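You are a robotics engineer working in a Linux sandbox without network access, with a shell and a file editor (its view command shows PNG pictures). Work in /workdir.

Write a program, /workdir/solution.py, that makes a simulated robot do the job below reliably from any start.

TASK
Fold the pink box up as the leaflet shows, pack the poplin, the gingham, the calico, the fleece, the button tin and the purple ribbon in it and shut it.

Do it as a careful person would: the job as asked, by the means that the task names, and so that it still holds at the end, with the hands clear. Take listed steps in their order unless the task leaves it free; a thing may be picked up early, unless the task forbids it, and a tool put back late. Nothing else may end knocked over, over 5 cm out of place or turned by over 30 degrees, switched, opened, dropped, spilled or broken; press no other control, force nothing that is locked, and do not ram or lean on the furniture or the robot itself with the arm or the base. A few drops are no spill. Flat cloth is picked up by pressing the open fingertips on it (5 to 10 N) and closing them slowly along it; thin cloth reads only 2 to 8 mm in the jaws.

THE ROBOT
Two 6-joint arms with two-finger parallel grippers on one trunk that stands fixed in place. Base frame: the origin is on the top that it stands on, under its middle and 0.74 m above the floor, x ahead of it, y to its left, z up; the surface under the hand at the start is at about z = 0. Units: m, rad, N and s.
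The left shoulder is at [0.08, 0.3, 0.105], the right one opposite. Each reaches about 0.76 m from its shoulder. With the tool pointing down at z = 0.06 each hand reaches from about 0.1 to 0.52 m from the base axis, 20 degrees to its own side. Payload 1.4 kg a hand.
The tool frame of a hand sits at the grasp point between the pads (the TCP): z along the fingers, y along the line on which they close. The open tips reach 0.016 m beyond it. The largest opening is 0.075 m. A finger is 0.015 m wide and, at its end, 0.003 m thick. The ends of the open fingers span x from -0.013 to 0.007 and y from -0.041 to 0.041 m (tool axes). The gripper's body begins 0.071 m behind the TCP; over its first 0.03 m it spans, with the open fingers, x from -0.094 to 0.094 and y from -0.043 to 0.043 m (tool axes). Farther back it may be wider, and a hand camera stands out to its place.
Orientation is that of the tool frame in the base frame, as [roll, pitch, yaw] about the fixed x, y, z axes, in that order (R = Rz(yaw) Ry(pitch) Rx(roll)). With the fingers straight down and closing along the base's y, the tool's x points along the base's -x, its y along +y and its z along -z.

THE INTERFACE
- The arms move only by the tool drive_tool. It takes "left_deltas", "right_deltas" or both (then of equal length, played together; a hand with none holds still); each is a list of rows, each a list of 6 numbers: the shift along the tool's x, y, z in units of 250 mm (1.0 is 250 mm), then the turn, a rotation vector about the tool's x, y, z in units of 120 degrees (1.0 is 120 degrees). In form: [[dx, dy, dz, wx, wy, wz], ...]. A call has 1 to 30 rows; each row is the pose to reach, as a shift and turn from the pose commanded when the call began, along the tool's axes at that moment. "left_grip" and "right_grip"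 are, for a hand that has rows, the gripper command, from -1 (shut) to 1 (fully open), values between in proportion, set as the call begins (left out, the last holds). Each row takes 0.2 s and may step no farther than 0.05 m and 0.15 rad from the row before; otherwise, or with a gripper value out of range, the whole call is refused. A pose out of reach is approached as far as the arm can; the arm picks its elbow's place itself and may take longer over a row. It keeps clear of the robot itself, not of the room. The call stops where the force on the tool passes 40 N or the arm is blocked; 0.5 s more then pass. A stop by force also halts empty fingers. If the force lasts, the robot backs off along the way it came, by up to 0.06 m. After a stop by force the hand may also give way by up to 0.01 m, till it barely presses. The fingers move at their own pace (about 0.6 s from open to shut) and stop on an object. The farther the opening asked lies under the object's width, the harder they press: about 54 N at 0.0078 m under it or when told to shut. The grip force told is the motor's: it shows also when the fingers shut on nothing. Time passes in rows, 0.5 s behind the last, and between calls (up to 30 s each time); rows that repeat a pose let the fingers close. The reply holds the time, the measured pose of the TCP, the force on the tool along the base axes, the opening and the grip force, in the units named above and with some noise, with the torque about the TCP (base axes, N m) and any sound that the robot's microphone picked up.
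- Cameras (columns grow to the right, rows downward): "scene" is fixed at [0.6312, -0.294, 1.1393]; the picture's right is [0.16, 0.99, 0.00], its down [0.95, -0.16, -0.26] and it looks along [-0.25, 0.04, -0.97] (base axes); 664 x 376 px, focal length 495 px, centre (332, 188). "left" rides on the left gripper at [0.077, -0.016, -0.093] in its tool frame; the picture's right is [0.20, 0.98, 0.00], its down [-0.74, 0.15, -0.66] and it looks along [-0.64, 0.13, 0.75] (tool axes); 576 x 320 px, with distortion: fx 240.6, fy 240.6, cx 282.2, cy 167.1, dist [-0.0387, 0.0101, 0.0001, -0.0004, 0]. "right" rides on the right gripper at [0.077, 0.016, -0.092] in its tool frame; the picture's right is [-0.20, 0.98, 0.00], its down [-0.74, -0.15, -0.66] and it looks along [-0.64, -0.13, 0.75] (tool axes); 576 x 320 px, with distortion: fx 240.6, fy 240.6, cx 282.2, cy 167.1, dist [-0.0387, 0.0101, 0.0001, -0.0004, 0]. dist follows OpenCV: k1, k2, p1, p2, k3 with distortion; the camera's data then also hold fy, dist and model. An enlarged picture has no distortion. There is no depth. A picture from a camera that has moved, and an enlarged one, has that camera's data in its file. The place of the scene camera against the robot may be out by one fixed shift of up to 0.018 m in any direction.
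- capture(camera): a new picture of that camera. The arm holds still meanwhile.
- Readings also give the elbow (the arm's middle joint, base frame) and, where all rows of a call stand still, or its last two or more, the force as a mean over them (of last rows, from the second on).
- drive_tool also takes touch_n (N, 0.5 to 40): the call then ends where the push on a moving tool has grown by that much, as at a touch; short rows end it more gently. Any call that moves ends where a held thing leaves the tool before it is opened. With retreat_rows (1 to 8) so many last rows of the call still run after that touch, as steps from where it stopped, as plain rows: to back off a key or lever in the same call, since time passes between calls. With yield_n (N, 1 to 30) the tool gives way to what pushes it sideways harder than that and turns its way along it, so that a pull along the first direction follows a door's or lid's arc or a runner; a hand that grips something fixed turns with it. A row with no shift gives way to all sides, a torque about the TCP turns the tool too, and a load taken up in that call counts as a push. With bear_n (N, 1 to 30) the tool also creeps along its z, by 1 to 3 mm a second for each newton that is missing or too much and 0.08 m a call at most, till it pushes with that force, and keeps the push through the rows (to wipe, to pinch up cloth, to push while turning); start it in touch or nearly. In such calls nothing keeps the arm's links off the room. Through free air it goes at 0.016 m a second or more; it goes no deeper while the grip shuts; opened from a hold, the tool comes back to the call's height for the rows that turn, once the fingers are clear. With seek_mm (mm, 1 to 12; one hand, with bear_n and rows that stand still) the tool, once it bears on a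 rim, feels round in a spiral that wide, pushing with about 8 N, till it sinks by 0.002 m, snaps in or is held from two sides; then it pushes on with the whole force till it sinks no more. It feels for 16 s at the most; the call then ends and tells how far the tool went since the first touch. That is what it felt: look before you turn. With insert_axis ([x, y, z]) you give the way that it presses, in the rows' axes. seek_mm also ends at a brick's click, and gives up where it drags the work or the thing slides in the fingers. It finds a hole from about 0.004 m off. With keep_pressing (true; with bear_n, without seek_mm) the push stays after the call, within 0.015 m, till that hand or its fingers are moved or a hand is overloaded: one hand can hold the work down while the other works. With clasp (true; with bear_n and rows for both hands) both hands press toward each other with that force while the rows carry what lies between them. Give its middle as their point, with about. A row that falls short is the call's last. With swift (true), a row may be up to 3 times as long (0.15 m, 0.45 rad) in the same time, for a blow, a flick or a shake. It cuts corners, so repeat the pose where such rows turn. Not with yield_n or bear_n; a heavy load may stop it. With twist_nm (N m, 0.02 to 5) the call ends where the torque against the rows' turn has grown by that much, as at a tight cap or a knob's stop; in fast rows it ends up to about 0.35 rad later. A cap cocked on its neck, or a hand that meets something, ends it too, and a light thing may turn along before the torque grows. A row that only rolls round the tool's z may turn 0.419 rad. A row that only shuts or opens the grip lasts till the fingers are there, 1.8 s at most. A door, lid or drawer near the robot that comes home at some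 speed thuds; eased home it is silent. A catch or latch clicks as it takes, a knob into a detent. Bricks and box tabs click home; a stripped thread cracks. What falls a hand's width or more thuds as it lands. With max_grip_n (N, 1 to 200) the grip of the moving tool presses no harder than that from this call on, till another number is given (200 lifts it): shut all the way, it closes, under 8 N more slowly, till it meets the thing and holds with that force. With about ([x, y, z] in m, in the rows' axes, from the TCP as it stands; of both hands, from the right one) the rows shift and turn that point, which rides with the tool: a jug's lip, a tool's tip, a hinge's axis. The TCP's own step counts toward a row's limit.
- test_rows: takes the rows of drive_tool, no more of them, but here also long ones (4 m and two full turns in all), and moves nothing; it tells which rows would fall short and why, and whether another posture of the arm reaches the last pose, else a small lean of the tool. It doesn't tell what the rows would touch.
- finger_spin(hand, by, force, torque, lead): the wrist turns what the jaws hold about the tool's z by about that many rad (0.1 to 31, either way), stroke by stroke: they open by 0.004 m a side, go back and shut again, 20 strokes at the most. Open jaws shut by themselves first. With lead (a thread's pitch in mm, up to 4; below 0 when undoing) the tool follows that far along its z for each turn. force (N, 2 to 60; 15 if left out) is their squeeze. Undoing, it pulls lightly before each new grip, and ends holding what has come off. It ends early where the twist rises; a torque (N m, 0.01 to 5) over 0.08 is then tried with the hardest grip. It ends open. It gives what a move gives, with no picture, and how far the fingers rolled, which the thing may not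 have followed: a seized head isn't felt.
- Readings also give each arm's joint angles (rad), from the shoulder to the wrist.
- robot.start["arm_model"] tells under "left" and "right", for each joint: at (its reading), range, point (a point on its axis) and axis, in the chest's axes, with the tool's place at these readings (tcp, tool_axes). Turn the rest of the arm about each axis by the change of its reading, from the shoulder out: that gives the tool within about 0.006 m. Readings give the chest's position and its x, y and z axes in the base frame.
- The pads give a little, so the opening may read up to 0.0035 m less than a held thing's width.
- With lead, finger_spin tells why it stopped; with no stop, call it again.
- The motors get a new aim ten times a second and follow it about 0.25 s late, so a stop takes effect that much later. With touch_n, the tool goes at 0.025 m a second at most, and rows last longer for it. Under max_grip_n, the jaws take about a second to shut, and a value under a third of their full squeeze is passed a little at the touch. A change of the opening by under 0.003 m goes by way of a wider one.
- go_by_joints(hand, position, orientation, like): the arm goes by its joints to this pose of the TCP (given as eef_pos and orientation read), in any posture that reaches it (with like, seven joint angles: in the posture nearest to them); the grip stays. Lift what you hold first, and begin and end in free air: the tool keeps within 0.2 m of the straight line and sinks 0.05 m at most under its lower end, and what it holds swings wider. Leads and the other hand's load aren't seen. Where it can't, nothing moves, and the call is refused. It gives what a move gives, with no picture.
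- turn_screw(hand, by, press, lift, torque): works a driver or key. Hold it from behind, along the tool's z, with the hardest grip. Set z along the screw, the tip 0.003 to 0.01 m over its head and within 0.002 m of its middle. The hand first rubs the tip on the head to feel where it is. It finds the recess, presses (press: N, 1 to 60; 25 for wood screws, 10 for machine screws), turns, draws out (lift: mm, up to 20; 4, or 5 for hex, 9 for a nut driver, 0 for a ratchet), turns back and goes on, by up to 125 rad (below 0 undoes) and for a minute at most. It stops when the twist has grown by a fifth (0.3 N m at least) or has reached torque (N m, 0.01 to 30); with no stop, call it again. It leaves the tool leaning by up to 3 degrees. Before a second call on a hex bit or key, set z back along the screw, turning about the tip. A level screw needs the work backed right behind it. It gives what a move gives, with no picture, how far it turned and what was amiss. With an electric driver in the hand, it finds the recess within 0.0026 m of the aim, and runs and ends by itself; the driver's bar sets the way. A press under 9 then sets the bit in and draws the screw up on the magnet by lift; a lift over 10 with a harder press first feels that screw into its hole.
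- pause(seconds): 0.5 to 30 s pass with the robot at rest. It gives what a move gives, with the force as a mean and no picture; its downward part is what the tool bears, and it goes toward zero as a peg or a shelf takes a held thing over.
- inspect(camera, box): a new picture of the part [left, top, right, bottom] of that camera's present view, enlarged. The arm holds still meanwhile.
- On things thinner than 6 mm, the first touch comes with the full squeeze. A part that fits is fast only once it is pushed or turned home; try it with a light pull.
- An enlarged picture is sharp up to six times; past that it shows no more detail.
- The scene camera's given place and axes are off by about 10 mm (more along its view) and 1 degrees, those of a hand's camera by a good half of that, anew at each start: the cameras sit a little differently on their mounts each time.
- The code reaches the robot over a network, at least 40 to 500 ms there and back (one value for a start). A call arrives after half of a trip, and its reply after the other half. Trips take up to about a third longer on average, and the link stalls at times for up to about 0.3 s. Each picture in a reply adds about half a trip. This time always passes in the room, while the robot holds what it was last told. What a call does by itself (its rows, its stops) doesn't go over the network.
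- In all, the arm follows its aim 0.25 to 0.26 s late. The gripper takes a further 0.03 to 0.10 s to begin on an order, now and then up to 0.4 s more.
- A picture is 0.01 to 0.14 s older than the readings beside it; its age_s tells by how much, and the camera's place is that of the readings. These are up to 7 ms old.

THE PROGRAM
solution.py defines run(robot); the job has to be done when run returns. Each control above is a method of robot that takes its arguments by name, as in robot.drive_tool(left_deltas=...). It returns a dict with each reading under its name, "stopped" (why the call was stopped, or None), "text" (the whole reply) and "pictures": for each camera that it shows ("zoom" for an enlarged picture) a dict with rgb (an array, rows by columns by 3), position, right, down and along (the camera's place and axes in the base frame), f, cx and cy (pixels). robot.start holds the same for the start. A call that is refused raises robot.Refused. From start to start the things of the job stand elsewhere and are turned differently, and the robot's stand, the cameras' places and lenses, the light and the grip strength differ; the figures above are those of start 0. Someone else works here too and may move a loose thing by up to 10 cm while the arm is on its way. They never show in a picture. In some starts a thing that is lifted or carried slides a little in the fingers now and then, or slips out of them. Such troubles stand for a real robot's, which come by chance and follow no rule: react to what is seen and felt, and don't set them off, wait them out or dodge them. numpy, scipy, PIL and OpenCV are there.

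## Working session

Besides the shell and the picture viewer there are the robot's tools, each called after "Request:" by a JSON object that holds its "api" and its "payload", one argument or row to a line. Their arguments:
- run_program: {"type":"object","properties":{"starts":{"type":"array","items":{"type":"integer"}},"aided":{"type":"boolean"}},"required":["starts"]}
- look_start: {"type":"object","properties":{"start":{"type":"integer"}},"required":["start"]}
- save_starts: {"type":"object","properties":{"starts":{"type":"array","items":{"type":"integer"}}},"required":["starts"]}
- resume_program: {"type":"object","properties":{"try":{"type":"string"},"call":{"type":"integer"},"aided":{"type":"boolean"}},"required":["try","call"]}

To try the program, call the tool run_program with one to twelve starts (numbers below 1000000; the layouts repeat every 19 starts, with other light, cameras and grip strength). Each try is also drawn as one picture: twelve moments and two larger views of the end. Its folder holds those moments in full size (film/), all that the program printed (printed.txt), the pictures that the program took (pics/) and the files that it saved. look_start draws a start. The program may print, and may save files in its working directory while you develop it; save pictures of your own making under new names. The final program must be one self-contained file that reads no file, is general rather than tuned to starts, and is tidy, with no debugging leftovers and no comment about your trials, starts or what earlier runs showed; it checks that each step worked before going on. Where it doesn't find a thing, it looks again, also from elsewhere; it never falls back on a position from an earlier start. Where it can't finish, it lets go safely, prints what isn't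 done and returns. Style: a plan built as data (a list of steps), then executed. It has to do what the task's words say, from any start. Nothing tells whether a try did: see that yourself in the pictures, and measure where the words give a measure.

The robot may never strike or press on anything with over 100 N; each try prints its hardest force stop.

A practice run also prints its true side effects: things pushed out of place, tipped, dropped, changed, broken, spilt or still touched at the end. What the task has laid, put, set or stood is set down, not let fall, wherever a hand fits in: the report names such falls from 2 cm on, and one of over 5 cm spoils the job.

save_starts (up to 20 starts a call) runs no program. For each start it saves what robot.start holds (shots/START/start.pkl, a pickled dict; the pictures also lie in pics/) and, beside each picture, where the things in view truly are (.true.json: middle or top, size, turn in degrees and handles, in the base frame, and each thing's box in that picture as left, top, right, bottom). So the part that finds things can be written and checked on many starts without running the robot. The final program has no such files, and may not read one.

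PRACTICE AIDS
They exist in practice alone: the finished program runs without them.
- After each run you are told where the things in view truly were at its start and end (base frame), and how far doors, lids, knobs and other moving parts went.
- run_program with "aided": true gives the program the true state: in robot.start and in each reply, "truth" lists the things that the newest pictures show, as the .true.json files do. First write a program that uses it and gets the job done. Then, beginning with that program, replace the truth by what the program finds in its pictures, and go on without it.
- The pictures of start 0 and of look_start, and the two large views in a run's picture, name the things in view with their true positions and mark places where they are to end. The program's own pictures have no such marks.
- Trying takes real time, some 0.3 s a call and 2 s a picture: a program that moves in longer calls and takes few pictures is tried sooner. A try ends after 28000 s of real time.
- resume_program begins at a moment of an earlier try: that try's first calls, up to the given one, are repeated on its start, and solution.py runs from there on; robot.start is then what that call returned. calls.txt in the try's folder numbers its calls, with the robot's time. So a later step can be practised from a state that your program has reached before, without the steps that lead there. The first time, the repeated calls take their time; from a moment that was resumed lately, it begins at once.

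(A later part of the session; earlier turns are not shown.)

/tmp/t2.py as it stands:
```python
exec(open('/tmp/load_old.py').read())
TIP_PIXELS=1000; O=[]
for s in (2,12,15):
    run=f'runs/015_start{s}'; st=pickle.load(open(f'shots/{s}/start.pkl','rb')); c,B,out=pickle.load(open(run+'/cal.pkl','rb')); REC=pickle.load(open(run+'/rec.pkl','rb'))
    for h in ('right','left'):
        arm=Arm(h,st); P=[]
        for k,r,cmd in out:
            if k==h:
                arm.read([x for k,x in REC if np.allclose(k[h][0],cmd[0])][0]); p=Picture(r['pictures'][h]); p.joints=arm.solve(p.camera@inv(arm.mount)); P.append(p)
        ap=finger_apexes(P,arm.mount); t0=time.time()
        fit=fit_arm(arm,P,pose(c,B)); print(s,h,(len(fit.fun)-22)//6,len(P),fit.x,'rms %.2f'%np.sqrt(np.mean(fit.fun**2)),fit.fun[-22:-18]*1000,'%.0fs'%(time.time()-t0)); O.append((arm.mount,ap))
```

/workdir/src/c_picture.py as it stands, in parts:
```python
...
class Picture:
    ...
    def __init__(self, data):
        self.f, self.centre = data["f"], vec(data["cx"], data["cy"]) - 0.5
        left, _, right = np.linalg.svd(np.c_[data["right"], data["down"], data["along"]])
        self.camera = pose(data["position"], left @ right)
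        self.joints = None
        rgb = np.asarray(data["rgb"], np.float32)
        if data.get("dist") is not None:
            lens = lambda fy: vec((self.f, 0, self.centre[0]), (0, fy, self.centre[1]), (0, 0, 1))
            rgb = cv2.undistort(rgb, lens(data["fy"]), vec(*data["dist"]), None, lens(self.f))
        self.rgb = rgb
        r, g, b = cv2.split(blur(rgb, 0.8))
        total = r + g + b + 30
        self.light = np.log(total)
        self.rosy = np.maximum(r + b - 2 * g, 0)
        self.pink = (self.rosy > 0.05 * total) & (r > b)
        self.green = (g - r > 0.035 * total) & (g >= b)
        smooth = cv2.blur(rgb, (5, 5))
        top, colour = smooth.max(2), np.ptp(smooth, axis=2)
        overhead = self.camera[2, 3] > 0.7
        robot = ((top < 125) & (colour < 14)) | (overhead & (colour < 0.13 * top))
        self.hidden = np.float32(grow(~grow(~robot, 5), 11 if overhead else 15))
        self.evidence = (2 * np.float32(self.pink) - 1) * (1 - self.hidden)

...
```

```bash
cd /workdir && for f in z1 p1 p2 p5 q1 q2 q3; do echo "#### $f"; cat old/$f.py; done
```

```text
#### z1
def tipped(box,name,p):
    P=PANELS[name]; return Box(box.T@turned(P.crease,-P.axis*p),box.angles)
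def bw(j,top=92,holds=(15,),t0=25,name='left side'):
    arm=j.right; b=j.body; s=PANELS[name].axis[1]
    def ps(f,p,d=15): return j.on_panel(tipped(j.box,'back wall',p),name,20*s,d,-t0*f*s,f)
    ways=lambda o:([ps(o,0,55),ps(o,0)],[arm.pressing(ps(o,p),-Z*2*min(1,p/20)) for p in np.linspace(0,top,14)],[ps(o,p) for p in np.linspace(top,0,14)],[ps(o,0,55)])
    o=j.choose(arm,(1,-1),lambda o:sum(ways(o),[]),.1); w=ways(o); log('# bw',o)
    b.travel(arm,w[0][0],gap=30,above=45); b.move(arm,w[0],step=20)
    for h in holds:
        b.grip(arm,0); show(arm,'shut')
        b.move(arm,w[1],step=25,turn=6,rest=1); j.body.picture(); show(arm,'tipped',ps(o,top))
        for k in range(0,h,30): b.robot.pause(seconds=min(30,h-k))
        show(arm,'held',ps(o,top))
        b.move(arm,w[2],step=25,rest=1); b.grip(arm,30); seen(j,None,'after %d'%h)
    b.move(arm,w[3]); j.box.angles['back wall']=top*.5; view(j)
def at_crease(name,x,y,yaw): return flat(x,y,yaw)@pose(-PANELS[name].crease*vec(1,1,0))
def over(j,name,W,top=150,hold=15,d=19,L=31.5):
    arm=j.right; b=j.body; A=j.box.T; an=j.box.angles; a0=an[name]; p=an['back wall']; h=max(a0,30-p if name=='flap' else 30)
    def ways(o):
        ps=lambda t,q,a,d: j.on_panel(tipped(Box(between(A@pose(PANELS[name].crease),W@pose(PANELS[name].crease),t)@pose(-PANELS[name].crease),{**an,name:a}),'back wall',p*q),name,0,d,*o)
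        d0=d-L*(1-np.cos((h-a0)*DEG))
        return [ps(0,0,h,55),ps(0,0,h,d0)],[ps(0,0,h,d),ps(0,.3,55,d),ps(.3,.7,70,d),ps(.6,1,85,d),ps(1,1,min(top,105),d)]+[arm.pressing(ps(1,1,a,d),-Z) for a in np.linspace(min(115,top),top,5)],[ps(1,1,a,d) for a in np.linspace(top,.7*top+5,5)]+[ps(1,0,.7*top-15,d)],[ps(1,0,.7*top-15,55)]
    o=j.choose(arm,[(l*f2,f) for l in (0,5,10) for f2 in (1,-1) for f in (1,-1)],lambda o:sum(ways(o),[]),.08); w=ways(o); log('# over',o)
    b.travel(arm,w[0][0],gap=42,above=45); b.move(arm,w[0],step=15,rest=1); seen(j,arm,'in'); b.grip(arm,0); seen(j,arm); show(arm,'shut')
    b.move(arm,w[1],step=25,turn=6,rest=1); b.picture(); show(arm,'over'); seen(j,arm); b.robot.pause(seconds=hold)
    b.move(arm,w[2],rest=1); b.grip(arm,24); b.move(arm,w[3]); j.box=Box(W,{**an,name:.7*top-16}); view(j,15)
PLAN=[None]*22+[(carry,'left side',0,[flat(.36,-.34,155)]),(ear,'right back ear',150,88),(ear,'left back ear',150,88),(bw,36,(1,),10),
 (carry,'left side',0,[at_crease('flap',.26,-.5,128)]),(over,'flap',at_crease('flap',.28,-.5,152))]
def fix(j): j.box.angles.update({'left side':92,'right side':91})
PLAN=[None]*28+[(fix,),(carry,'left side',0,[at_crease('left wing',.27,-.36,68)]),(over,'left wing',at_crease('left wing',.29,-.36,103)),(fix,),
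(carry,'left side',0,[at_crease("right wing",.27,-.32,114)]),(over,'right wing',at_crease('right wing',.29,-.29,72))]
#### p1
G15={'poplin':(.279,.215,-35),'gingham':(.367,.146,-40),'calico':(.231,.153,-41),'fleece':(.32,.084,-36),'button tin':(.189,.087,0),'purple ribbon':(.268,.026,0)}
def item_way(P,Q,o):
    lean,spin,turn=o
    H=tip_at(Z*(.004+abs(np.sin(lean*DEG))*.006),rot(Z*spin)@rot(Y*lean)@DOWN); Q=Q@pose(R=rot(Z*turn))
    up=lambda W,z: pose(Z*(z-W[2,3]))@W
    return [up(P,.04)@H,P@H],[between(up(P,.05),up(Q,.05),t)@H for t in np.linspace(0,1,8)]+[Q@H],[up(Q,.05)@H]
def shift(j,arm,name,P,Q):
    b=j.body; rnd=name in('button tin','purple ribbon')
    if rnd: P=pose(P[:3,3],Q[:3,:3])
    o=j.choose(arm,[(l,s,t) for l in (0,-10,10,-20,20,-30,30,-40,40) for s in (0,180) for t in (0,180)],lambda o:sum(item_way(P,Q,o),[]),.06); w=item_way(P,Q,o); log('# shift',name,arm.side,o)
    b.travel(arm,w[0][0],gap=62,above=50); b.move(arm,w[0],step=15,rest=1); b.grip(arm,0,max_grip_n=25); show(arm,'gripped')
    b.move(arm,w[1][:-1],step=25,rest=2); show(arm,'over'); b.move(arm,w[1][-1:],step=10,rest=1); show(arm,'down'); b.grip(arm,50,max_grip_n=200); b.move(arm,w[2],step=15); b.picture(arm)
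    t=Spy.truth.get(name); log('  at',apply(inv(j.box.T),vec(*t['centre']))*1e3,t['yaw'],t['tilt']); j.park(arm)
def pack(j,name,slot):
    P=flat(*G15[name])@pose(Z*.008); at=lambda s:j.box.T@pose(mm(*s),rot(Z*90))
    try: shift(j,j.right,name,P,at(slot))
    except Failed:
        j.park(j.right); shift(j,j.left,name,P,at((-58,5,3))); shift(j,j.right,name,at((-58,5,3)),at(slot))
PLAN[43:]=[(pack,'poplin',(58,5,3)),(pack,'gingham',(0,5,3)),(pack,'calico',(58,5,19)),(pack,'fleece',(0,5,19)),(pack,'button tin',(-58,-20,3)),(pack,'purple ribbon',(-58,32,3))]
_travel=Body.travel
def box_top(box): fr=box.frames(); return max(apply(fr[n],p.outline)[:,2].max() for n,p in PANELS.items())/MM
def _tv(self,arm,T,above=60,**k): return _travel(self,arm,T,max(above,box_top(Spy.job.box)+25),**k)
Body.travel=_tv
#### p2
def lid_at(j,th,bw=None,**an):
    a0=j.box.angles['back wall']; bw=min(88,a0+.55*(th-a0)) if bw is None else bw
    return j.box.changed({'back wall':bw,'lid':th-bw,**an}).frames()
def st(j,arm,o,th,g,f=0,up=0,out=0,fn=0,back=0,lam=None):
    B=j.box.T; s=-1 if arm is j.left else 1; Fr=lid_at(j,th)['lid']; Fo=lid_at(j,max(th,138))['lid']
    lam=np.interp(th,[110,138],[o[2],o[0]]) if lam is None else lam
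    J=Fo[:3,:3]@vec(-s*np.cos(28*DEG),0,-np.sin(28*DEG))
    D=B[:3,:3]@rot(X*lam)@-Z; z=unit(D-J*(D@J)); R=np.c_[np.cross(J*o[1],z),J*o[1],z]
    k=np.clip((th-lam-85)/30,0,1)
    p=(1-k)*(apply(Fr,mm(s*68,244,0))+z*.016)+k*apply(Fr,mm(s*63.5,212,0))
    T=tip_at(p+B[:3,:3]@mm(s*out,back,up),R,corner(R,Fo[:3,2],o[1]*g/2))
    return arm.pressing(T,-B[:3,0]*s*f+Fr[:3,2]*fn)
def rep(j,tag,pairs,*cams):
    j.body.picture()
    for c in cams: j.body.picture(c)
    for arm,T in pairs: show(arm,tag,T); Spy.fresh=set()
gr=lambda g:dict(left_grip=2*g/OPEN-1,right_grip=2*g/OPEN-1)
def swing2(j,t0=138):
    b=j.body; a0=j.box.angles['back wall']+j.box.angles['lid']
    way=lambda a,o:[st(j,a,o,a0,75,up=48,back=8),st(j,a,o,a0,75,back=8)]+[st(j,a,o,th,75,fn=.35*min(1,(th-a0)/60)) for th in np.linspace(a0,t0,14)]
    j.os={a.side:j.choose(a,[(l,f,l2) for l2 in (0,10,15,20,25,30,35,40,45) for l in (0,10) for f in (1,-1)],lambda o:way(a,o)+[st(j,a,o,t0,35,4.5),st(j,a,o,165,35,4.5)],.06) for a in b.arms}; log('#',j.os)
    w=[way(a,j.os[a.side]) for a in b.arms]
    for a,ww in zip(b.arms,w): b.travel(a,ww[0],gap=75)
    w=list(zip(*w)); b.move_together(b.arms,w[:3],step=15,rest=1); rep(j,'hooked',zip(b.arms,w[2]),j.left)
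    b.move_together(b.arms,w[3:11],step=12,rest=1); rep(j,'half',zip(b.arms,w[10]),j.left)
    b.move_together(b.arms,w[11:],step=12,rest=1); rep(j,'up',zip(b.arms,w[-1]),j.left)
def wings2(j,t0=138,t1=163,F=4.5,G=35):
    b=j.body; L=j.left
    at=lambda *p,**k:[st(j,a,j.os[a.side],*p,**k) for a in b.arms]
    for g,f in ((60,0),(52,.2),(45,.45),(40,.7),(G,1)): b.move_together(b.arms,[at(t0,g,F*f,fn=.35)],rest=1,**gr(g))
    rep(j,'squeezed',zip(b.arms,at(t0,G)),L)
    for th in (150,t1): b.move_together(b.arms,[at(th,G,F,fn=.5)],step=6,rest=1); rep(j,th,zip(b.arms,at(th,G)),L)
    b.move_together(b.arms,[at(t1,50,0,fn=.5)],rest=2,**gr(50)); rep(j,'opened',zip(b.arms,at(t1,50)),L)
    b.robot.pause(seconds=10)
    b.move_together(b.arms,[at(t1,50,up=15),at(t1,50,up=60,out=10)],step=8); rep(j,'off',[(L,None)],L)
    b.robot.pause(seconds=30); rep(j,'30 s',[(L,None)],L)
PLAN[49:]=[(swing2,),(wings2,)]
#### p5
def cage(j,arm,o,th,bw,ph,al,f=0,fz=.25,out=0,up=0,u=216):
    B=j.box.T; s=-1 if arm is j.left else 1; Fr=lid_at(j,th,bw)['lid']; c,n=np.cos(ph*DEG),np.sin(ph*DEG)
    x,d=96.8+31.3*c+1.5*n+out,1.5+31.3*n-1.5*c; dt=75*np.sin(al*DEG)
    J=Fr[:3,:3]@vec(-s*np.cos(al*DEG),0,-np.sin(al*DEG)); D=B[:3,:3]@rot(X*o[0])@-Z; z=unit(D-J*(D@J)); R=np.c_[np.cross(J*o[1],z),J*o[1],z]
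    p=apply(Fr,mm(s*(x-(dt-d)*np.tan(al*DEG)),u,dt))
    return arm.pressing(tip_at(p+Z*up*MM,R,corner(R,Fr[:3,2],-o[1]*37.5)),-B[:3,0]*s*f-Z*fz,mm(0,-o[1]*37.5,8))
def wings3(j,t0=134,t1=157):
    b=j.body; L=j.left; bias={a.side:np.zeros(6) for a in b.arms}
    def go(th,bw,ph,al,f,tag=1,servo=0,**k):
        want=[cage(j,a,j.os[a.side],th,bw,ph,al,0,0,**k) for a in b.arms]
        b.move_together(b.arms,[[a.true_pose(a.joints(cage(j,a,j.os[a.side],th,bw,ph,al,f,**k))+bias[a.side]) for a in b.arms]],step=5,turn=2,rest=1)
        for a,T in zip(b.arms,want): bias[a.side]+=servo*(a.joints(T)-a.joints(a.now))
        if tag: rep(j,(th,ph,al),zip(b.arms,want),L,j.right)
    go(147,88,50,25,0,0,.6,out=8); go(147,88,50,25,0,1,.4,out=6); go(147,86,55,25,1.8); go(138,80,62,28,2); go(135,78,75,31,2.2); go(t0,78,88,33,2.5,0); go(t0,78,99,33,2.8); go(145,84,99,33,2.8,0); go(t1,88,99,33,2.8)
    go(t1,88,90,30,0,out=12); go(163,88,90,27,0,0,out=16); b.robot.pause(seconds=10)
    go(163,88,90,27,0,out=16,up=50); b.robot.pause(seconds=30); rep(j,'30 s',[(L,None)],L,j.right)
PLAN[50:]=[(wings3,)]
#### q1
def fold_ways(j,box,name,o,top,along=0,d=19,h=30,q=0,L=31.5):
    """q: share of the back wall's angle by which the lid is lowered"""
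    an=box.angles; a0=an[name]; p=(an['back wall']+an['lid'])*q; h=max(h,a0)
    ps=lambda t,a,d: j.on_panel(tipped(box.changed({name:a}),'back wall',p*t),name,along,d,*o)
    d0=d-L*(1-np.cos((h-a0)*DEG)); e=.7*top-15
    return [ps(0,h,55),ps(0,h,d0)],[ps(min(1,1.3*t),h+(top-h)*t,d) for t in np.linspace(0,1,10)],[ps(1-t,top+(e-top)*min(1,1.3*t),d) for t in np.linspace(0,1,6)],[ps(0,e,55)]
def fold(j,side,name,top,hold,along=0,q=0,h=30):
    arm=getattr(j,side); b=j.body
    ways=lambda o:fold_ways(j,j.box,name,o,top,along,q=q,h=h)
    o=j.choose(arm,[(l*f2,f) for l in (0,5,10,15,20) for f2 in (1,-1) for f in (1,-1)],lambda o:sum(ways(o),[]),.08); w=ways(o); log('# fold',name,o,clash(arm,w[0][1],42,j.box,(name,)),clash(arm,w[1][-1],2,tipped(j.box.changed({name:top}),'back wall',q*j.box.angles['back wall']),(name,)))
    b.travel(arm,w[0][0],gap=42,above=45); b.move(arm,w[0],step=15,rest=1); seen(j,arm,'in'); b.grip(arm,0); show(arm,'shut')
    b.move(arm,w[1],step=25,turn=6,rest=1); b.picture(); show(arm,'over'); b.robot.pause(seconds=hold)
    b.move(arm,w[2],rest=1); b.grip(arm,24); b.move(arm,w[3]); j.box=j.box.changed({name:.7*top-16}); view(j,15)
def fold(j,side,name,top,hold,along=0,q=0,h=30):
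    arm=getattr(j,side); b=j.body
    ways=lambda o:fold_ways(j,j.box,name,o,top,along,q=q,h=h)
    o=j.choose(arm,[(l*f2,f) for l in (0,5,10,15,20,25,30) for f2 in (1,-1) for f in (1,-1)],lambda o:sum(ways(o)[:3],[]),.08); w=ways(o); log('# fold',name,o,clash(arm,w[0][1],30,j.box,(name,)),clash(arm,w[1][-1],2,tipped(j.box.changed({name:top}),'back wall',q*j.box.angles['back wall']),(name,)))
    b.travel(arm,w[0][0],gap=42,above=45); b.move(arm,w[0],step=15,rest=1); seen(j,arm,'in'); b.grip(arm,0); show(arm,'shut')
    b.move(arm,w[1],step=25,turn=6,rest=1); b.picture(); show(arm,'over'); b.robot.pause(seconds=hold)
    b.move(arm,w[2],rest=1); b.grip(arm,24); b.move(arm,[b.within_reach(arm,w[3][0])]); j.box=j.box.changed({name:.7*top-16})
    j.park(arm); s=b.picture(); adopt(j); j.box=j.box.fitted([s],{n:3 for n,a in j.box.angles.items() if abs(a)>3},15)
PLAN=[None]*25+[(ease,),(carry,'left side',0,[at_crease('flap',.26,-.49,138)]),(ease,),(bw,78,(10,),15,'right side'),(fold,'right','flap',150,15,0,1,0),
 (ease,),(carry,'left side',0,[flat(.35,-.3,200)]),(ease,),(carry,'left side',0,[flat(.28,-.185,265)]),(fold,'right','right wing',97,1,0,0,33),(fold,'left','left wing',97,1,0,0,33)]
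#### q2
def holder(j,l,d,f=0,x=-62,y=-65,tool=mm(-13,0,9)): B=j.box.T; R=B[:3,:3]@rot(X*l)@axes_along(-Z,Y); return j.left.pressing(tip_at(apply(B,mm(x,y,42.5))-R[:,2]*d*MM,R,tool),-Z*f)
def swing4(j,t1=147):
    b=j.body; B=j.box.T; L,Rr=j.left,j.right; a0=j.box.angles['back wall']+j.box.angles['lid']
    l=j.choose(L,(30,35,40),lambda l:[holder(j,l,0,5),holder(j,l,40)],.06); log('# hold',l,L.slack(holder(j,l,0)))
    cg=lambda a,o,fz=.6,**k: cage(j,a,o,t1,88,50,25,0,fz,**{'out':8,**k})
    way=lambda a,o:[st(j,a,o,a0,75,up=55,back=20),st(j,a,o,a0,75,back=20)]+[st(j,a,o,th,75,fn=.7*min(1,(th-a0)/60)) for th in np.linspace(a0,135,13)]+[cg(a,o)]
    end=lambda a,o:[cg(a,o,up=30),cage(j,a,o,134,78,99,33,2.8),cage(j,a,o,157,88,99,33,2.8)]
    opts=[(l,f,l2) for l2 in (0,10,15,20,25,30,35,40,45) for l in (0,10) for f in (-1,1)]
    j.os={'left':j.choose(L,opts,lambda o:end(L,o),.06),'right':j.choose(Rr,opts,lambda o:way(Rr,o)+end(Rr,o),.06)}; log('#',j.os)
    w=way(Rr,j.os['right']); b.travel(Rr,w[0],gap=75)
    b.travel(L,holder(j,l,40),gap=50); b.move(L,[holder(j,l,0),holder(j,l,0,5)],step=12,rest=1); show(L,'hold',holder(j,l,0))
    b.move(Rr,w[1:],step=12,rest=1); rep(j,'up',[(Rr,cg(Rr,j.os['right'],0))],L)
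    o=j.os['left']; out=pose(B[:3,:3]@mm(-130,0,10))
    b.move(L,[holder(j,l,0),holder(j,l,40),out@holder(j,l,40)],step=15); rep(j,'free',[(Rr,cg(Rr,j.os['right'],0))],L)
    b.move(L,L.swing_to(L.goal,cg(L,o,0,up=20,out=110))+[cg(L,o,0,up=20),cg(L,o,0)],gap=75,step=20)
    rep(j,'both',[(a,cg(a,j.os[a.side],0)) for a in b.arms],L)
def wings4(j,t0=134,t1=157):
    b=j.body; L=j.left; j.bias=bias={a.side:np.zeros(6) for a in b.arms}
    go=lambda *a,**k:cgo(j,*a,**k)
    go(147,88,50,25,0,0,.6,out=8); go(147,88,50,25,0,1,.4,out=6); go(147,86,55,25,1.8,0); go(138,80,62,28,2,0); go(135,78,75,31,2.2,0); go(t0,78,88,33,2.5,0); go(t0,78,99,33,2.8); go(145,82,99,33,2.8,0); go(t1,84,99,33,2.8)
def cgo(j,th,bw,ph,al,f,tag=1,servo=0,**k):
    b=j.body; want=[cage(j,a,j.os[a.side],th,bw,ph,al,0,**{**k,'fz':0}) for a in b.arms]
    b.move_together(b.arms,[[a.true_pose(a.joints(cage(j,a,j.os[a.side],th,bw,ph,al,f,**k))+j.bias[a.side]) for a in b.arms]],step=5,turn=2,rest=1)
    for a,T in zip(b.arms,want): j.bias[a.side]+=servo*(a.joints(T)-a.joints(a.now))
    if tag: rep(j,(th,ph,al),zip(b.arms,want),j.left,j.right)
def push(j):
    go=lambda *a,**k:cgo(j,*a,**k); b=j.body
    go(159,84,90,28,0,0,out=12,fz=1)
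    for th,fz in ((164,1.2),(168,1.3),(172,1.4),(180,1.6),(180,3)): go(th,84,90,24,0,out=14,fz=fz)
    b.robot.pause(seconds=15)
    go(180,88,90,24,0,out=16,up=50); b.robot.pause(seconds=30); rep(j,'30 s',[(j.left,None)],j.left,j.right)
PLAN[36:]=[(pack,'poplin',(58,5,3)),(pack,'gingham',(0,5,3)),(pack,'calico',(58,5,19)),(pack,'fleece',(0,5,19)),(pack,'button tin',(-58,-20,3)),(pack,'purple ribbon',(-58,32,3)),(swing4,),(wings4,),(push,)]
#### q3
def uncage(j):
    go=lambda *a,**k:cgo(j,*a,**k); b=j.body
    go(157,88,90,30,0,0,out=12); go(157,88,90,27,0,0,out=16,up=45)
    j.park(j.left)
    b.move(j.right,[b.within_reach(j.right,j.box.T@pose(mm(110,-40,130),rot(Z*90)@DOWN))])
    s=b.picture(); adopt(j); p=b.picture(j.right); adopt(j)
    j.box=j.box.fitted([s,p],{n:3 for n,a in j.box.angles.items() if abs(a)>3},20)
def notch(j,sp,th,push=0,fz=0,up=0,G=48,lean=12):
    B=j.box.T; F=lid_at(j,th,90)['flap']; R=B[:3,:3]@rot(X*lean)@rot(Z*sp)@DOWN; s=np.sign(R[:,1]@B[:3,1])
    return j.right.pressing(tip_at(apply(F,mm(0,243.4+20.5,0))+B[:3,:3]@mm(0,push,up),R,mm(0,-s*G/2,16)),-Z*fz,mm(0,s*G/2,16))
def tuck(j):
    b=j.body; a=j.right; t0=j.box.angles['back wall']+j.box.angles['lid']
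    sp=j.choose(a,(0,180),lambda s:[notch(j,s,t0,-10,0,35),notch(j,s,170,12,3)])
    b.move(a,a.swing_to(a.goal,notch(j,sp,t0,-10,0,45))+[notch(j,sp,t0,-10)],gap=48,step=20)
    for th,p,f in ((162,-6,2),(162,5,2),(163,12,2.5),(166,13,2.5),(170,13,3)):
        b.move(a,[notch(j,sp,th,p,f)],step=5,rest=1); rep(j,(th,p),[(a,notch(j,sp,th,p))],a)
    b.move(a,[notch(j,sp,169,0),notch(j,sp,169,-3,0,35)],step=8); rep(j,'off',[(a,None)],a)
def home(j):
    b=j.body; a=j.right; B=j.box.T
    at=lambda z,f=0: a.pressing(B@tip_at(mm(0,-45,z),rot(Z*90)@DOWN),-Z*f)
    b.move(a,a.swing_to(a.goal,at(85)),gap=60)
    for z,f in ((55,2),(42,2),(42,8)): b.move(a,[at(z,f)],step=6,rest=1); rep(j,(z,f),[(a,at(z))],a)
    b.robot.pause(seconds=20); b.move(a,[at(42),at(110)],step=10); rep(j,'off',[(a,None)],a)
    for i in range(3): b.robot.pause(seconds=30); rep(j,'30 s',[(a,None)],a)
PLAN[44:]=[(uncage,),(tuck,),(home,)]
def notch(j,sp,th,g,fz=0,up=0,lean=23,u=211):
    B=j.box.T; F=lid_at(j,th,90)['lid']; R=B[:3,:3]@rot(X*lean)@rot(Z*sp)@DOWN; s=np.sign(R[:,1]@B[:3,1]); t=mm(0,s*g/2,16)
    return j.right.pressing(tip_at(apply(F,mm(0,u,0))+Z*up*MM,R,t),-Z*fz,t)
def tuck(j):
    b=j.body; a=j.right; t0=j.box.angles['back wall']+j.box.angles['lid']
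    sp=j.choose(a,(0,180),lambda s:[notch(j,s,t0,56,0,45),notch(j,s,170,34,3)])
    b.move(a,a.swing_to(a.goal,notch(j,sp,t0,56,0,45))+[notch(j,sp,t0,56)],gap=56,step=20)
    for th,g,f in ((160,56,2),(161,48,2),(162,41,2),(163,35,2),(167,35,2.2),(170,35,2.2)):
        b.move(a,[notch(j,sp,th,g,f)],gap=g,step=5,rest=1); rep(j,(th,g),[(a,notch(j,sp,th,g))],a)
    b.move(a,[notch(j,sp,169,45),notch(j,sp,169,45,0,35)],gap=45,step=8); rep(j,'off',[(a,None)],a)
def home(j):
    b=j.body; a=j.right; B=j.box.T
    at=lambda z,f=0: a.pressing(B@tip_at(mm(0,-45,z),rot(Z*90)@DOWN),-Z*f)
    b.move(a,a.swing_to(a.goal,at(85)),gap=60)
    for z,f in ((55,2),(42,2),(42,8)):
        b.move(a,[at(z,f)],step=6,rest=1); rep(j,(z,f),[(a,at(z))],a)
        if a.force[2]>12: return
    b.robot.pause(seconds=20); b.move(a,[at(42),at(110)],step=10); rep(j,'off',[(a,None)],a)
    for i in range(3): b.robot.pause(seconds=30); rep(j,'30 s',[(a,None)],a)
PLAN[44:]=[(uncage,),(tuck,),(home,)]
```

```bash
cd /workdir && grep -n "def corner" -A4 old/*.py; grep -n "def ease" -A3 old/*.py; cat dev/clash.py dev/load.py dev/t2.py dev/top.py dev/sheet.py; diff old/src1/d_box.py src/d_box.py | grep -n -i "points\|sign"; ls shots/0 shots/0/pics; ls runs | tail -3; cat runs/069_start15/printed.txt | tail -20
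```

```text
old/z6.py:2:def corner(R,n,y): return mm(7 if R[:,0]@n>0 else -13,y,16)
old/z6.py-3-def rep(j,tag,pairs,cam):
old/z6.py-4-    j.body.picture(); j.body.picture(cam)
old/z6.py-5-    for arm,T in pairs: show(arm,tag,T); Spy.fresh=set()
old/z6.py-6-def swing(j,top=138):
old/z4.py:1:def ease(j): j.box.angles.update({'left side':86,'right side':86})
old/z4.py-2-PLAN=[None]*25+[(lambda j:(ease(j),bw(j,36,(1,),10)),),(ease,),(carry,'left side',0,[at_crease('flap',.26,-.5,128)]),(over,'flap',at_crease('flap',.28,-.5,152),108,3),
old/z4.py-3-(ease,),(carry,'left side',0,[at_crease('left wing',.27,-.36,68)]),(over,'left wing',at_crease('left wing',.29,-.36,103)),(ease,),
old/z4.py-4-(carry,'left side',0,[at_crease("right wing",.27,-.32,114)]),(over,'right wing',at_crease('right wing',.29,-.29,72)),
# offline hand model: signed distance (mm, approximate) of points given in the tool frame
def hand_sdf(p,gap,side):
    x,y,z=(p*1e3).T; box=lambda *a:np.max(a,0)
    t=np.interp(z,[-50,-12,16],[23,6,3]); ay=abs(y)-gap/2; xl=np.interp(z,[-52,-44,-35,16],[-95,-68,-52,-7])
    cy=-18 if side=='left' else 18
    return np.array([box(z-16,-70-z,x-6.5,(xl-x)*.72,-ay,ay-t),box(z+63,-88-z,x-6.5,-96-x,abs(y)-43),box(z+87,-215-z,np.hypot(x+44,y)-np.where(z<-140,50,30)),
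        np.sqrt((x-85)**2+(y-cy)**2+(z+110)**2)-18,box(x-85,-20-x,np.hypot(y-cy*(x+44)/129,z+118)-6)])
PARTS=['finger','plate','motor','camera','stalk']
def panel_points(P,step=4e-3):
    lo,hi=P.outline.min(0),P.outline.max(0); g=np.array([(a,b,lo[2]) for a in np.arange(lo[0]+step/2,hi[0],step) for b in np.arange(lo[1]+step/2,hi[1],step)])
    c=np.float32(P.outline[:,:2]); return np.vstack([g[[cv2.pointPolygonTest(c,(float(a),float(b)),False)>0 for a,b,_ in g]],P.rim,P.outline])
PP={n:panel_points(P) for n,P in PANELS.items()}
def clash(arm,T,gap,box,skip=()):
    fr=box.frames(); r=[]
    for n in PANELS:
        d=hand_sdf(apply(inv(T)@fr[n],PP[n]),gap,arm.side).min(1)-1.5
        if n in skip: d[0]=99
        r.append((round(float(d.min())),AB.get(n,n),PARTS[d.argmin()]))
    hull=mm(*[(x,s*y,z) for s in(-1,1) for x,y,z in((6.5,gap/2+3,16),(-7,gap/2+3,16),(-95,gap/2+23,-52),(6.5,gap/2+23,-50),(-95,43,-87),(6.5,43,-87),(-95,43,-65),(6.5,43,-65),(100,30,-105),(88,30,-95))])
    r.append((round(float(apply(T,hull)[:,2].min()*1e3)),'table',''))
    return sorted(r)[:2]
import glob,pickle,json,time,sys
for _f in sorted(glob.glob('/workdir/src/[a-y]_*.py')): exec(compile(open(_f).read(),_f,'exec'))
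np.set_printoptions(precision=2,suppress=True,linewidth=200)
exec(open('dev/load.py').read())
TIP_PIXELS=1000; O=[]
for s in (2,12,15):
    run=f'runs/015_start{s}'; st=pickle.load(open(f'shots/{s}/start.pkl','rb')); c,B,out=pickle.load(open(run+'/cal.pkl','rb')); REC=pickle.load(open(run+'/rec.pkl','rb'))
    for h in ('right','left'):
        arm=Arm(h,st); P=[]
        for k,r,cmd in out:
            if k==h:
                arm.read([x for k,x in REC if np.allclose(k[h][0],cmd[0])][0]); p=Picture(r['pictures'][h]); p.joints=arm.solve(p.camera@inv(arm.mount)); P.append(p)
        ap=finger_apexes(P,arm.mount); t0=time.time()
        fit=fit_arm(arm,P,pose(c,B)); print(s,h,(len(fit.fun)-22)//6,len(P),fit.x,'rms %.2f'%np.sqrt(np.mean(fit.fun**2)),fit.fun[-22:-18]*1000,'%.0fs'%(time.time()-t0)); O.append((arm.mount,ap))
exec(open('dev/rect1.py').read().split("d='runs")[0]); print=builtins.print
s=0.003
xs=np.arange(-0.15,0.66,s); ys=np.arange(-0.85,0.35,s)
Y,X=np.meshgrid(ys,xs); P=np.stack([X,Y,0*X],-1)
ims=[]
for i in range(19):
    im=warp([load(f'shots/{i}/pics/000_scene')],P); f=im.astype(float)
    g=(f[...,1]-f[...,2]>8)&(f[...,1]>f[...,0]-3)
    pts=[(ys[u],xs[np.nonzero(g[:,u])[0].max()]) for u in range(80,330) if g[:,u].any()]
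    pts=np.array(pts); best=max(((np.sum(abs(pts[:,1]-a*(pts[:,0]+.3)-b)<0.003),a,b) for a in np.arange(-.2,.2,.005) for b in np.arange(.4,.65,.002)))
    print(i,best[0],'slope deg %.1f x at y=-.3: %.3f'%(best[1]/D,best[2]),end=' | ')
    for x in (0,.2,.4,.6): cv2.line(im,(0,int((x+.15)/s)),(999,int((x+.15)/s)),(255,255,255),1)
    for y in (-.6,-.3,0,.3): cv2.line(im,(int((y+.85)/s),0),(int((y+.85)/s),999),(255,255,255),1)
    cv2.putText(im,str(i),(5,260),0,0.8,(0,0,255),2); ims.append(im)
ims.append(0*im)
cv2.imwrite('pics/a.png',np.vstack([np.hstack(ims[k:k+4]) for k in range(0,20,4)]))
d='runs/003_start0/pics/'
c=load(d+'006_zoom'); s=0.0005
ys=np.arange(-0.25,0.38,s); xs=np.arange(-0.12,0.19,s)
Y,X=np.meshgrid(ys,xs); P=np.stack([X,Y,0*X],-1)@Rz(-179.2*D).T+V(0.357,-0.29,0)
im=warp([c],P); cv2.imwrite('pics/b.png',im)
import sys,glob
from PIL import Image, ImageDraw
out=sys.argv[1]; cols=int(sys.argv[2]); sc=float(sys.argv[3]); fs=sys.argv[4:]
w,h=int(664*sc),int(376*sc)
W=Image.new('RGB',(w*cols,h*((len(fs)+cols-1)//cols)))
for j,f in enumerate(fs):
    im=Image.open(f).convert('RGB'); k=min(w/im.size[0],h/im.size[1]); im=im.resize((int(im.size[0]*k),int(im.size[1]*k)),Image.LANCZOS)
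    d=ImageDraw.Draw(im); t=f.split('/')[-1][:-4]; d.rectangle([0,0,6*len(t)+4,12],fill='black'); d.text((2,0),t,fill='yellow')
    W.paste(im,((j%cols)*w,(j//cols)*h))
len(sys.argv)>4 and W.save(out)
4:>     """Points of the box's outline, each with the plane through the camera of the edge seen near it."""
6:>     points: np.ndarray
28:<         """Points of the box's outline, each with the plane through the camera of the edge seen near it."""
36:<         points = middle + face * np.sign((out * face).sum(1))[:, None] * CARD / 2
38:>         points = middle + face * np.sign(((eye - middle) * face).sum(1))[:, None] * CARD / 2
45:<         return names[good], points[good], planes[good]
47:>         return Matches(names[good], points[good], planes[good], int(due.sum()))
92:<         names, points, planes = self.outline_matches(picture, reach)
95:>         points, normals = found.points, found.planes @ picture.camera[:3, :3].T
97:<         columns = [normals @ self.T[:3, :3] * MM, np.cross(points - self.T[:3, 3], normals) @ self.T[:3, :3] * DEG]
99:>         columns = [normals @ self.T[:3, :2] * MM, np.cross(points - self.T[:3, 3], normals)[:, 2:] * DEG]
shots/0:
pics
start.pkl

shots/0/pics:
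000_left.json
000_left.png
000_left.true.json
000_right.json
000_right.png
000_right.true.json
000_scene.json
000_scene.png
000_scene.true.json
067_start15
068_start15
069_start15
```

View /workdir/start0/pics/000_scene.png

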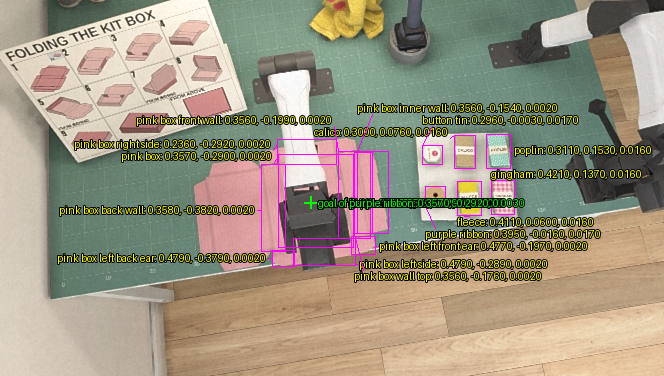

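```bash
cd /workdir && sed -i 's/points = middle + face \* np.sign(((eye - middle) \* face).sum(1))\[:, None\] \* CARD \/ 2/points = middle + face * np.sign((out * face).sum(1))[:, None] * CARD \/ 2/' src/d_box.py && sed -i 's/self.rosy = np.maximum(r + b - 2 \* g, 0)/self.rosy = r + b - 2 * g/' src/c_picture.py && python3 dev/t2.py && python3 dev/top.py
```

```text
2 right 44 44 [ 7.43  3.67  3.07  0.11 -1.21  0.98  0.    0.67  0.06  0.84  2.22  1.32 -0.73  0.22  1.62  0.69  0.18 -0.42] rms 1.08 [-4397.28   463.25 -1291.31 -2078.53] 7s
2 left 26 26 [ 4.14  5.14  1.69  0.1  -0.62  1.01  0.    0.18 -0.33 -0.36  1.97 -0.6  -0.49  1.56  1.78 -0.34 -0.94 -0.05] rms 0.91 [1265.89 -130.37  460.59  993.86] 5s
12 right 42 44 [10.44 -5.25  2.05 -0.14 -1.58 -0.28 -0.    0.8  -0.1   1.9  -2.7  -2.42  4.55  5.81 -7.59  0.07 -0.24 -0.78] rms 1.10 [-534.07 -280.34 2425.83  473.71] 9s
12 left 25 26 [ 11.45  -1.68  -2.02   0.19  -1.22   0.49   0.     0.41  -0.34   2.41  -0.22   3.47   8.65  -0.96 -12.23  -0.     0.31  -0.56] rms 1.39 [-1472.03  -405.14  -630.76 -1941.89] 5s
15 right 43 44 [ 6.76  6.38 -0.8   0.1  -0.53  0.73  0.   -0.15  0.11  1.18  1.68 -1.83  3.55 -1.89 -9.37  0.22 -0.31 -0.05] rms 1.68 [-318.25  802.99 2489.56  785.37] 8s
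15 left 26 26 [18.66  0.95 -4.65 -0.04 -0.48  0.63  0.   -0.34 -0.    4.07 -0.62 -1.31  1.23  0.02 -7.23  0.31  0.59 -0.35] rms 1.33 [ -981.87  1169.04 -1010.62   148.81] 4s
0 141 slope deg 0.3 x at y=-.3: 0.488 | 1 227 slope deg 0.3 x at y=-.3: 0.476 | 2 231 slope deg -0.6 x at y=-.3: 0.566 | 3 225 slope deg -0.3 x at y=-.3: 0.486 | 4 223 slope deg 0.0 x at y=-.3: 0.486 | 5 250 slope deg 0.3 x at y=-.3: 0.530 | 6 250 slope deg 0.3 x at y=-.3: 0.494 | 7 208 slope deg 0.9 x at y=-.3: 0.470 | 8 204 slope deg -0.3 x at y=-.3: 0.462 | 9 225 slope deg 0.0 x at y=-.3: 0.482 | 10 208 slope deg 0.9 x at y=-.3: 0.550 | 11 250 slope deg -0.3 x at y=-.3: 0.530 | 12 179 slope deg 0.0 x at y=-.3: 0.554 | 13 164 slope deg 0.3 x at y=-.3: 0.470 | 14 140 slope deg 0.0 x at y=-.3: 0.488 | 15 250 slope deg 0.3 x at y=-.3: 0.542 | 16 215 slope deg 0.3 x at y=-.3: 0.512 | 17 193 slope deg -0.9 x at y=-.3: 0.496 | 18 234 slope deg -0.6 x at y=-.3: 0.498 | 
```

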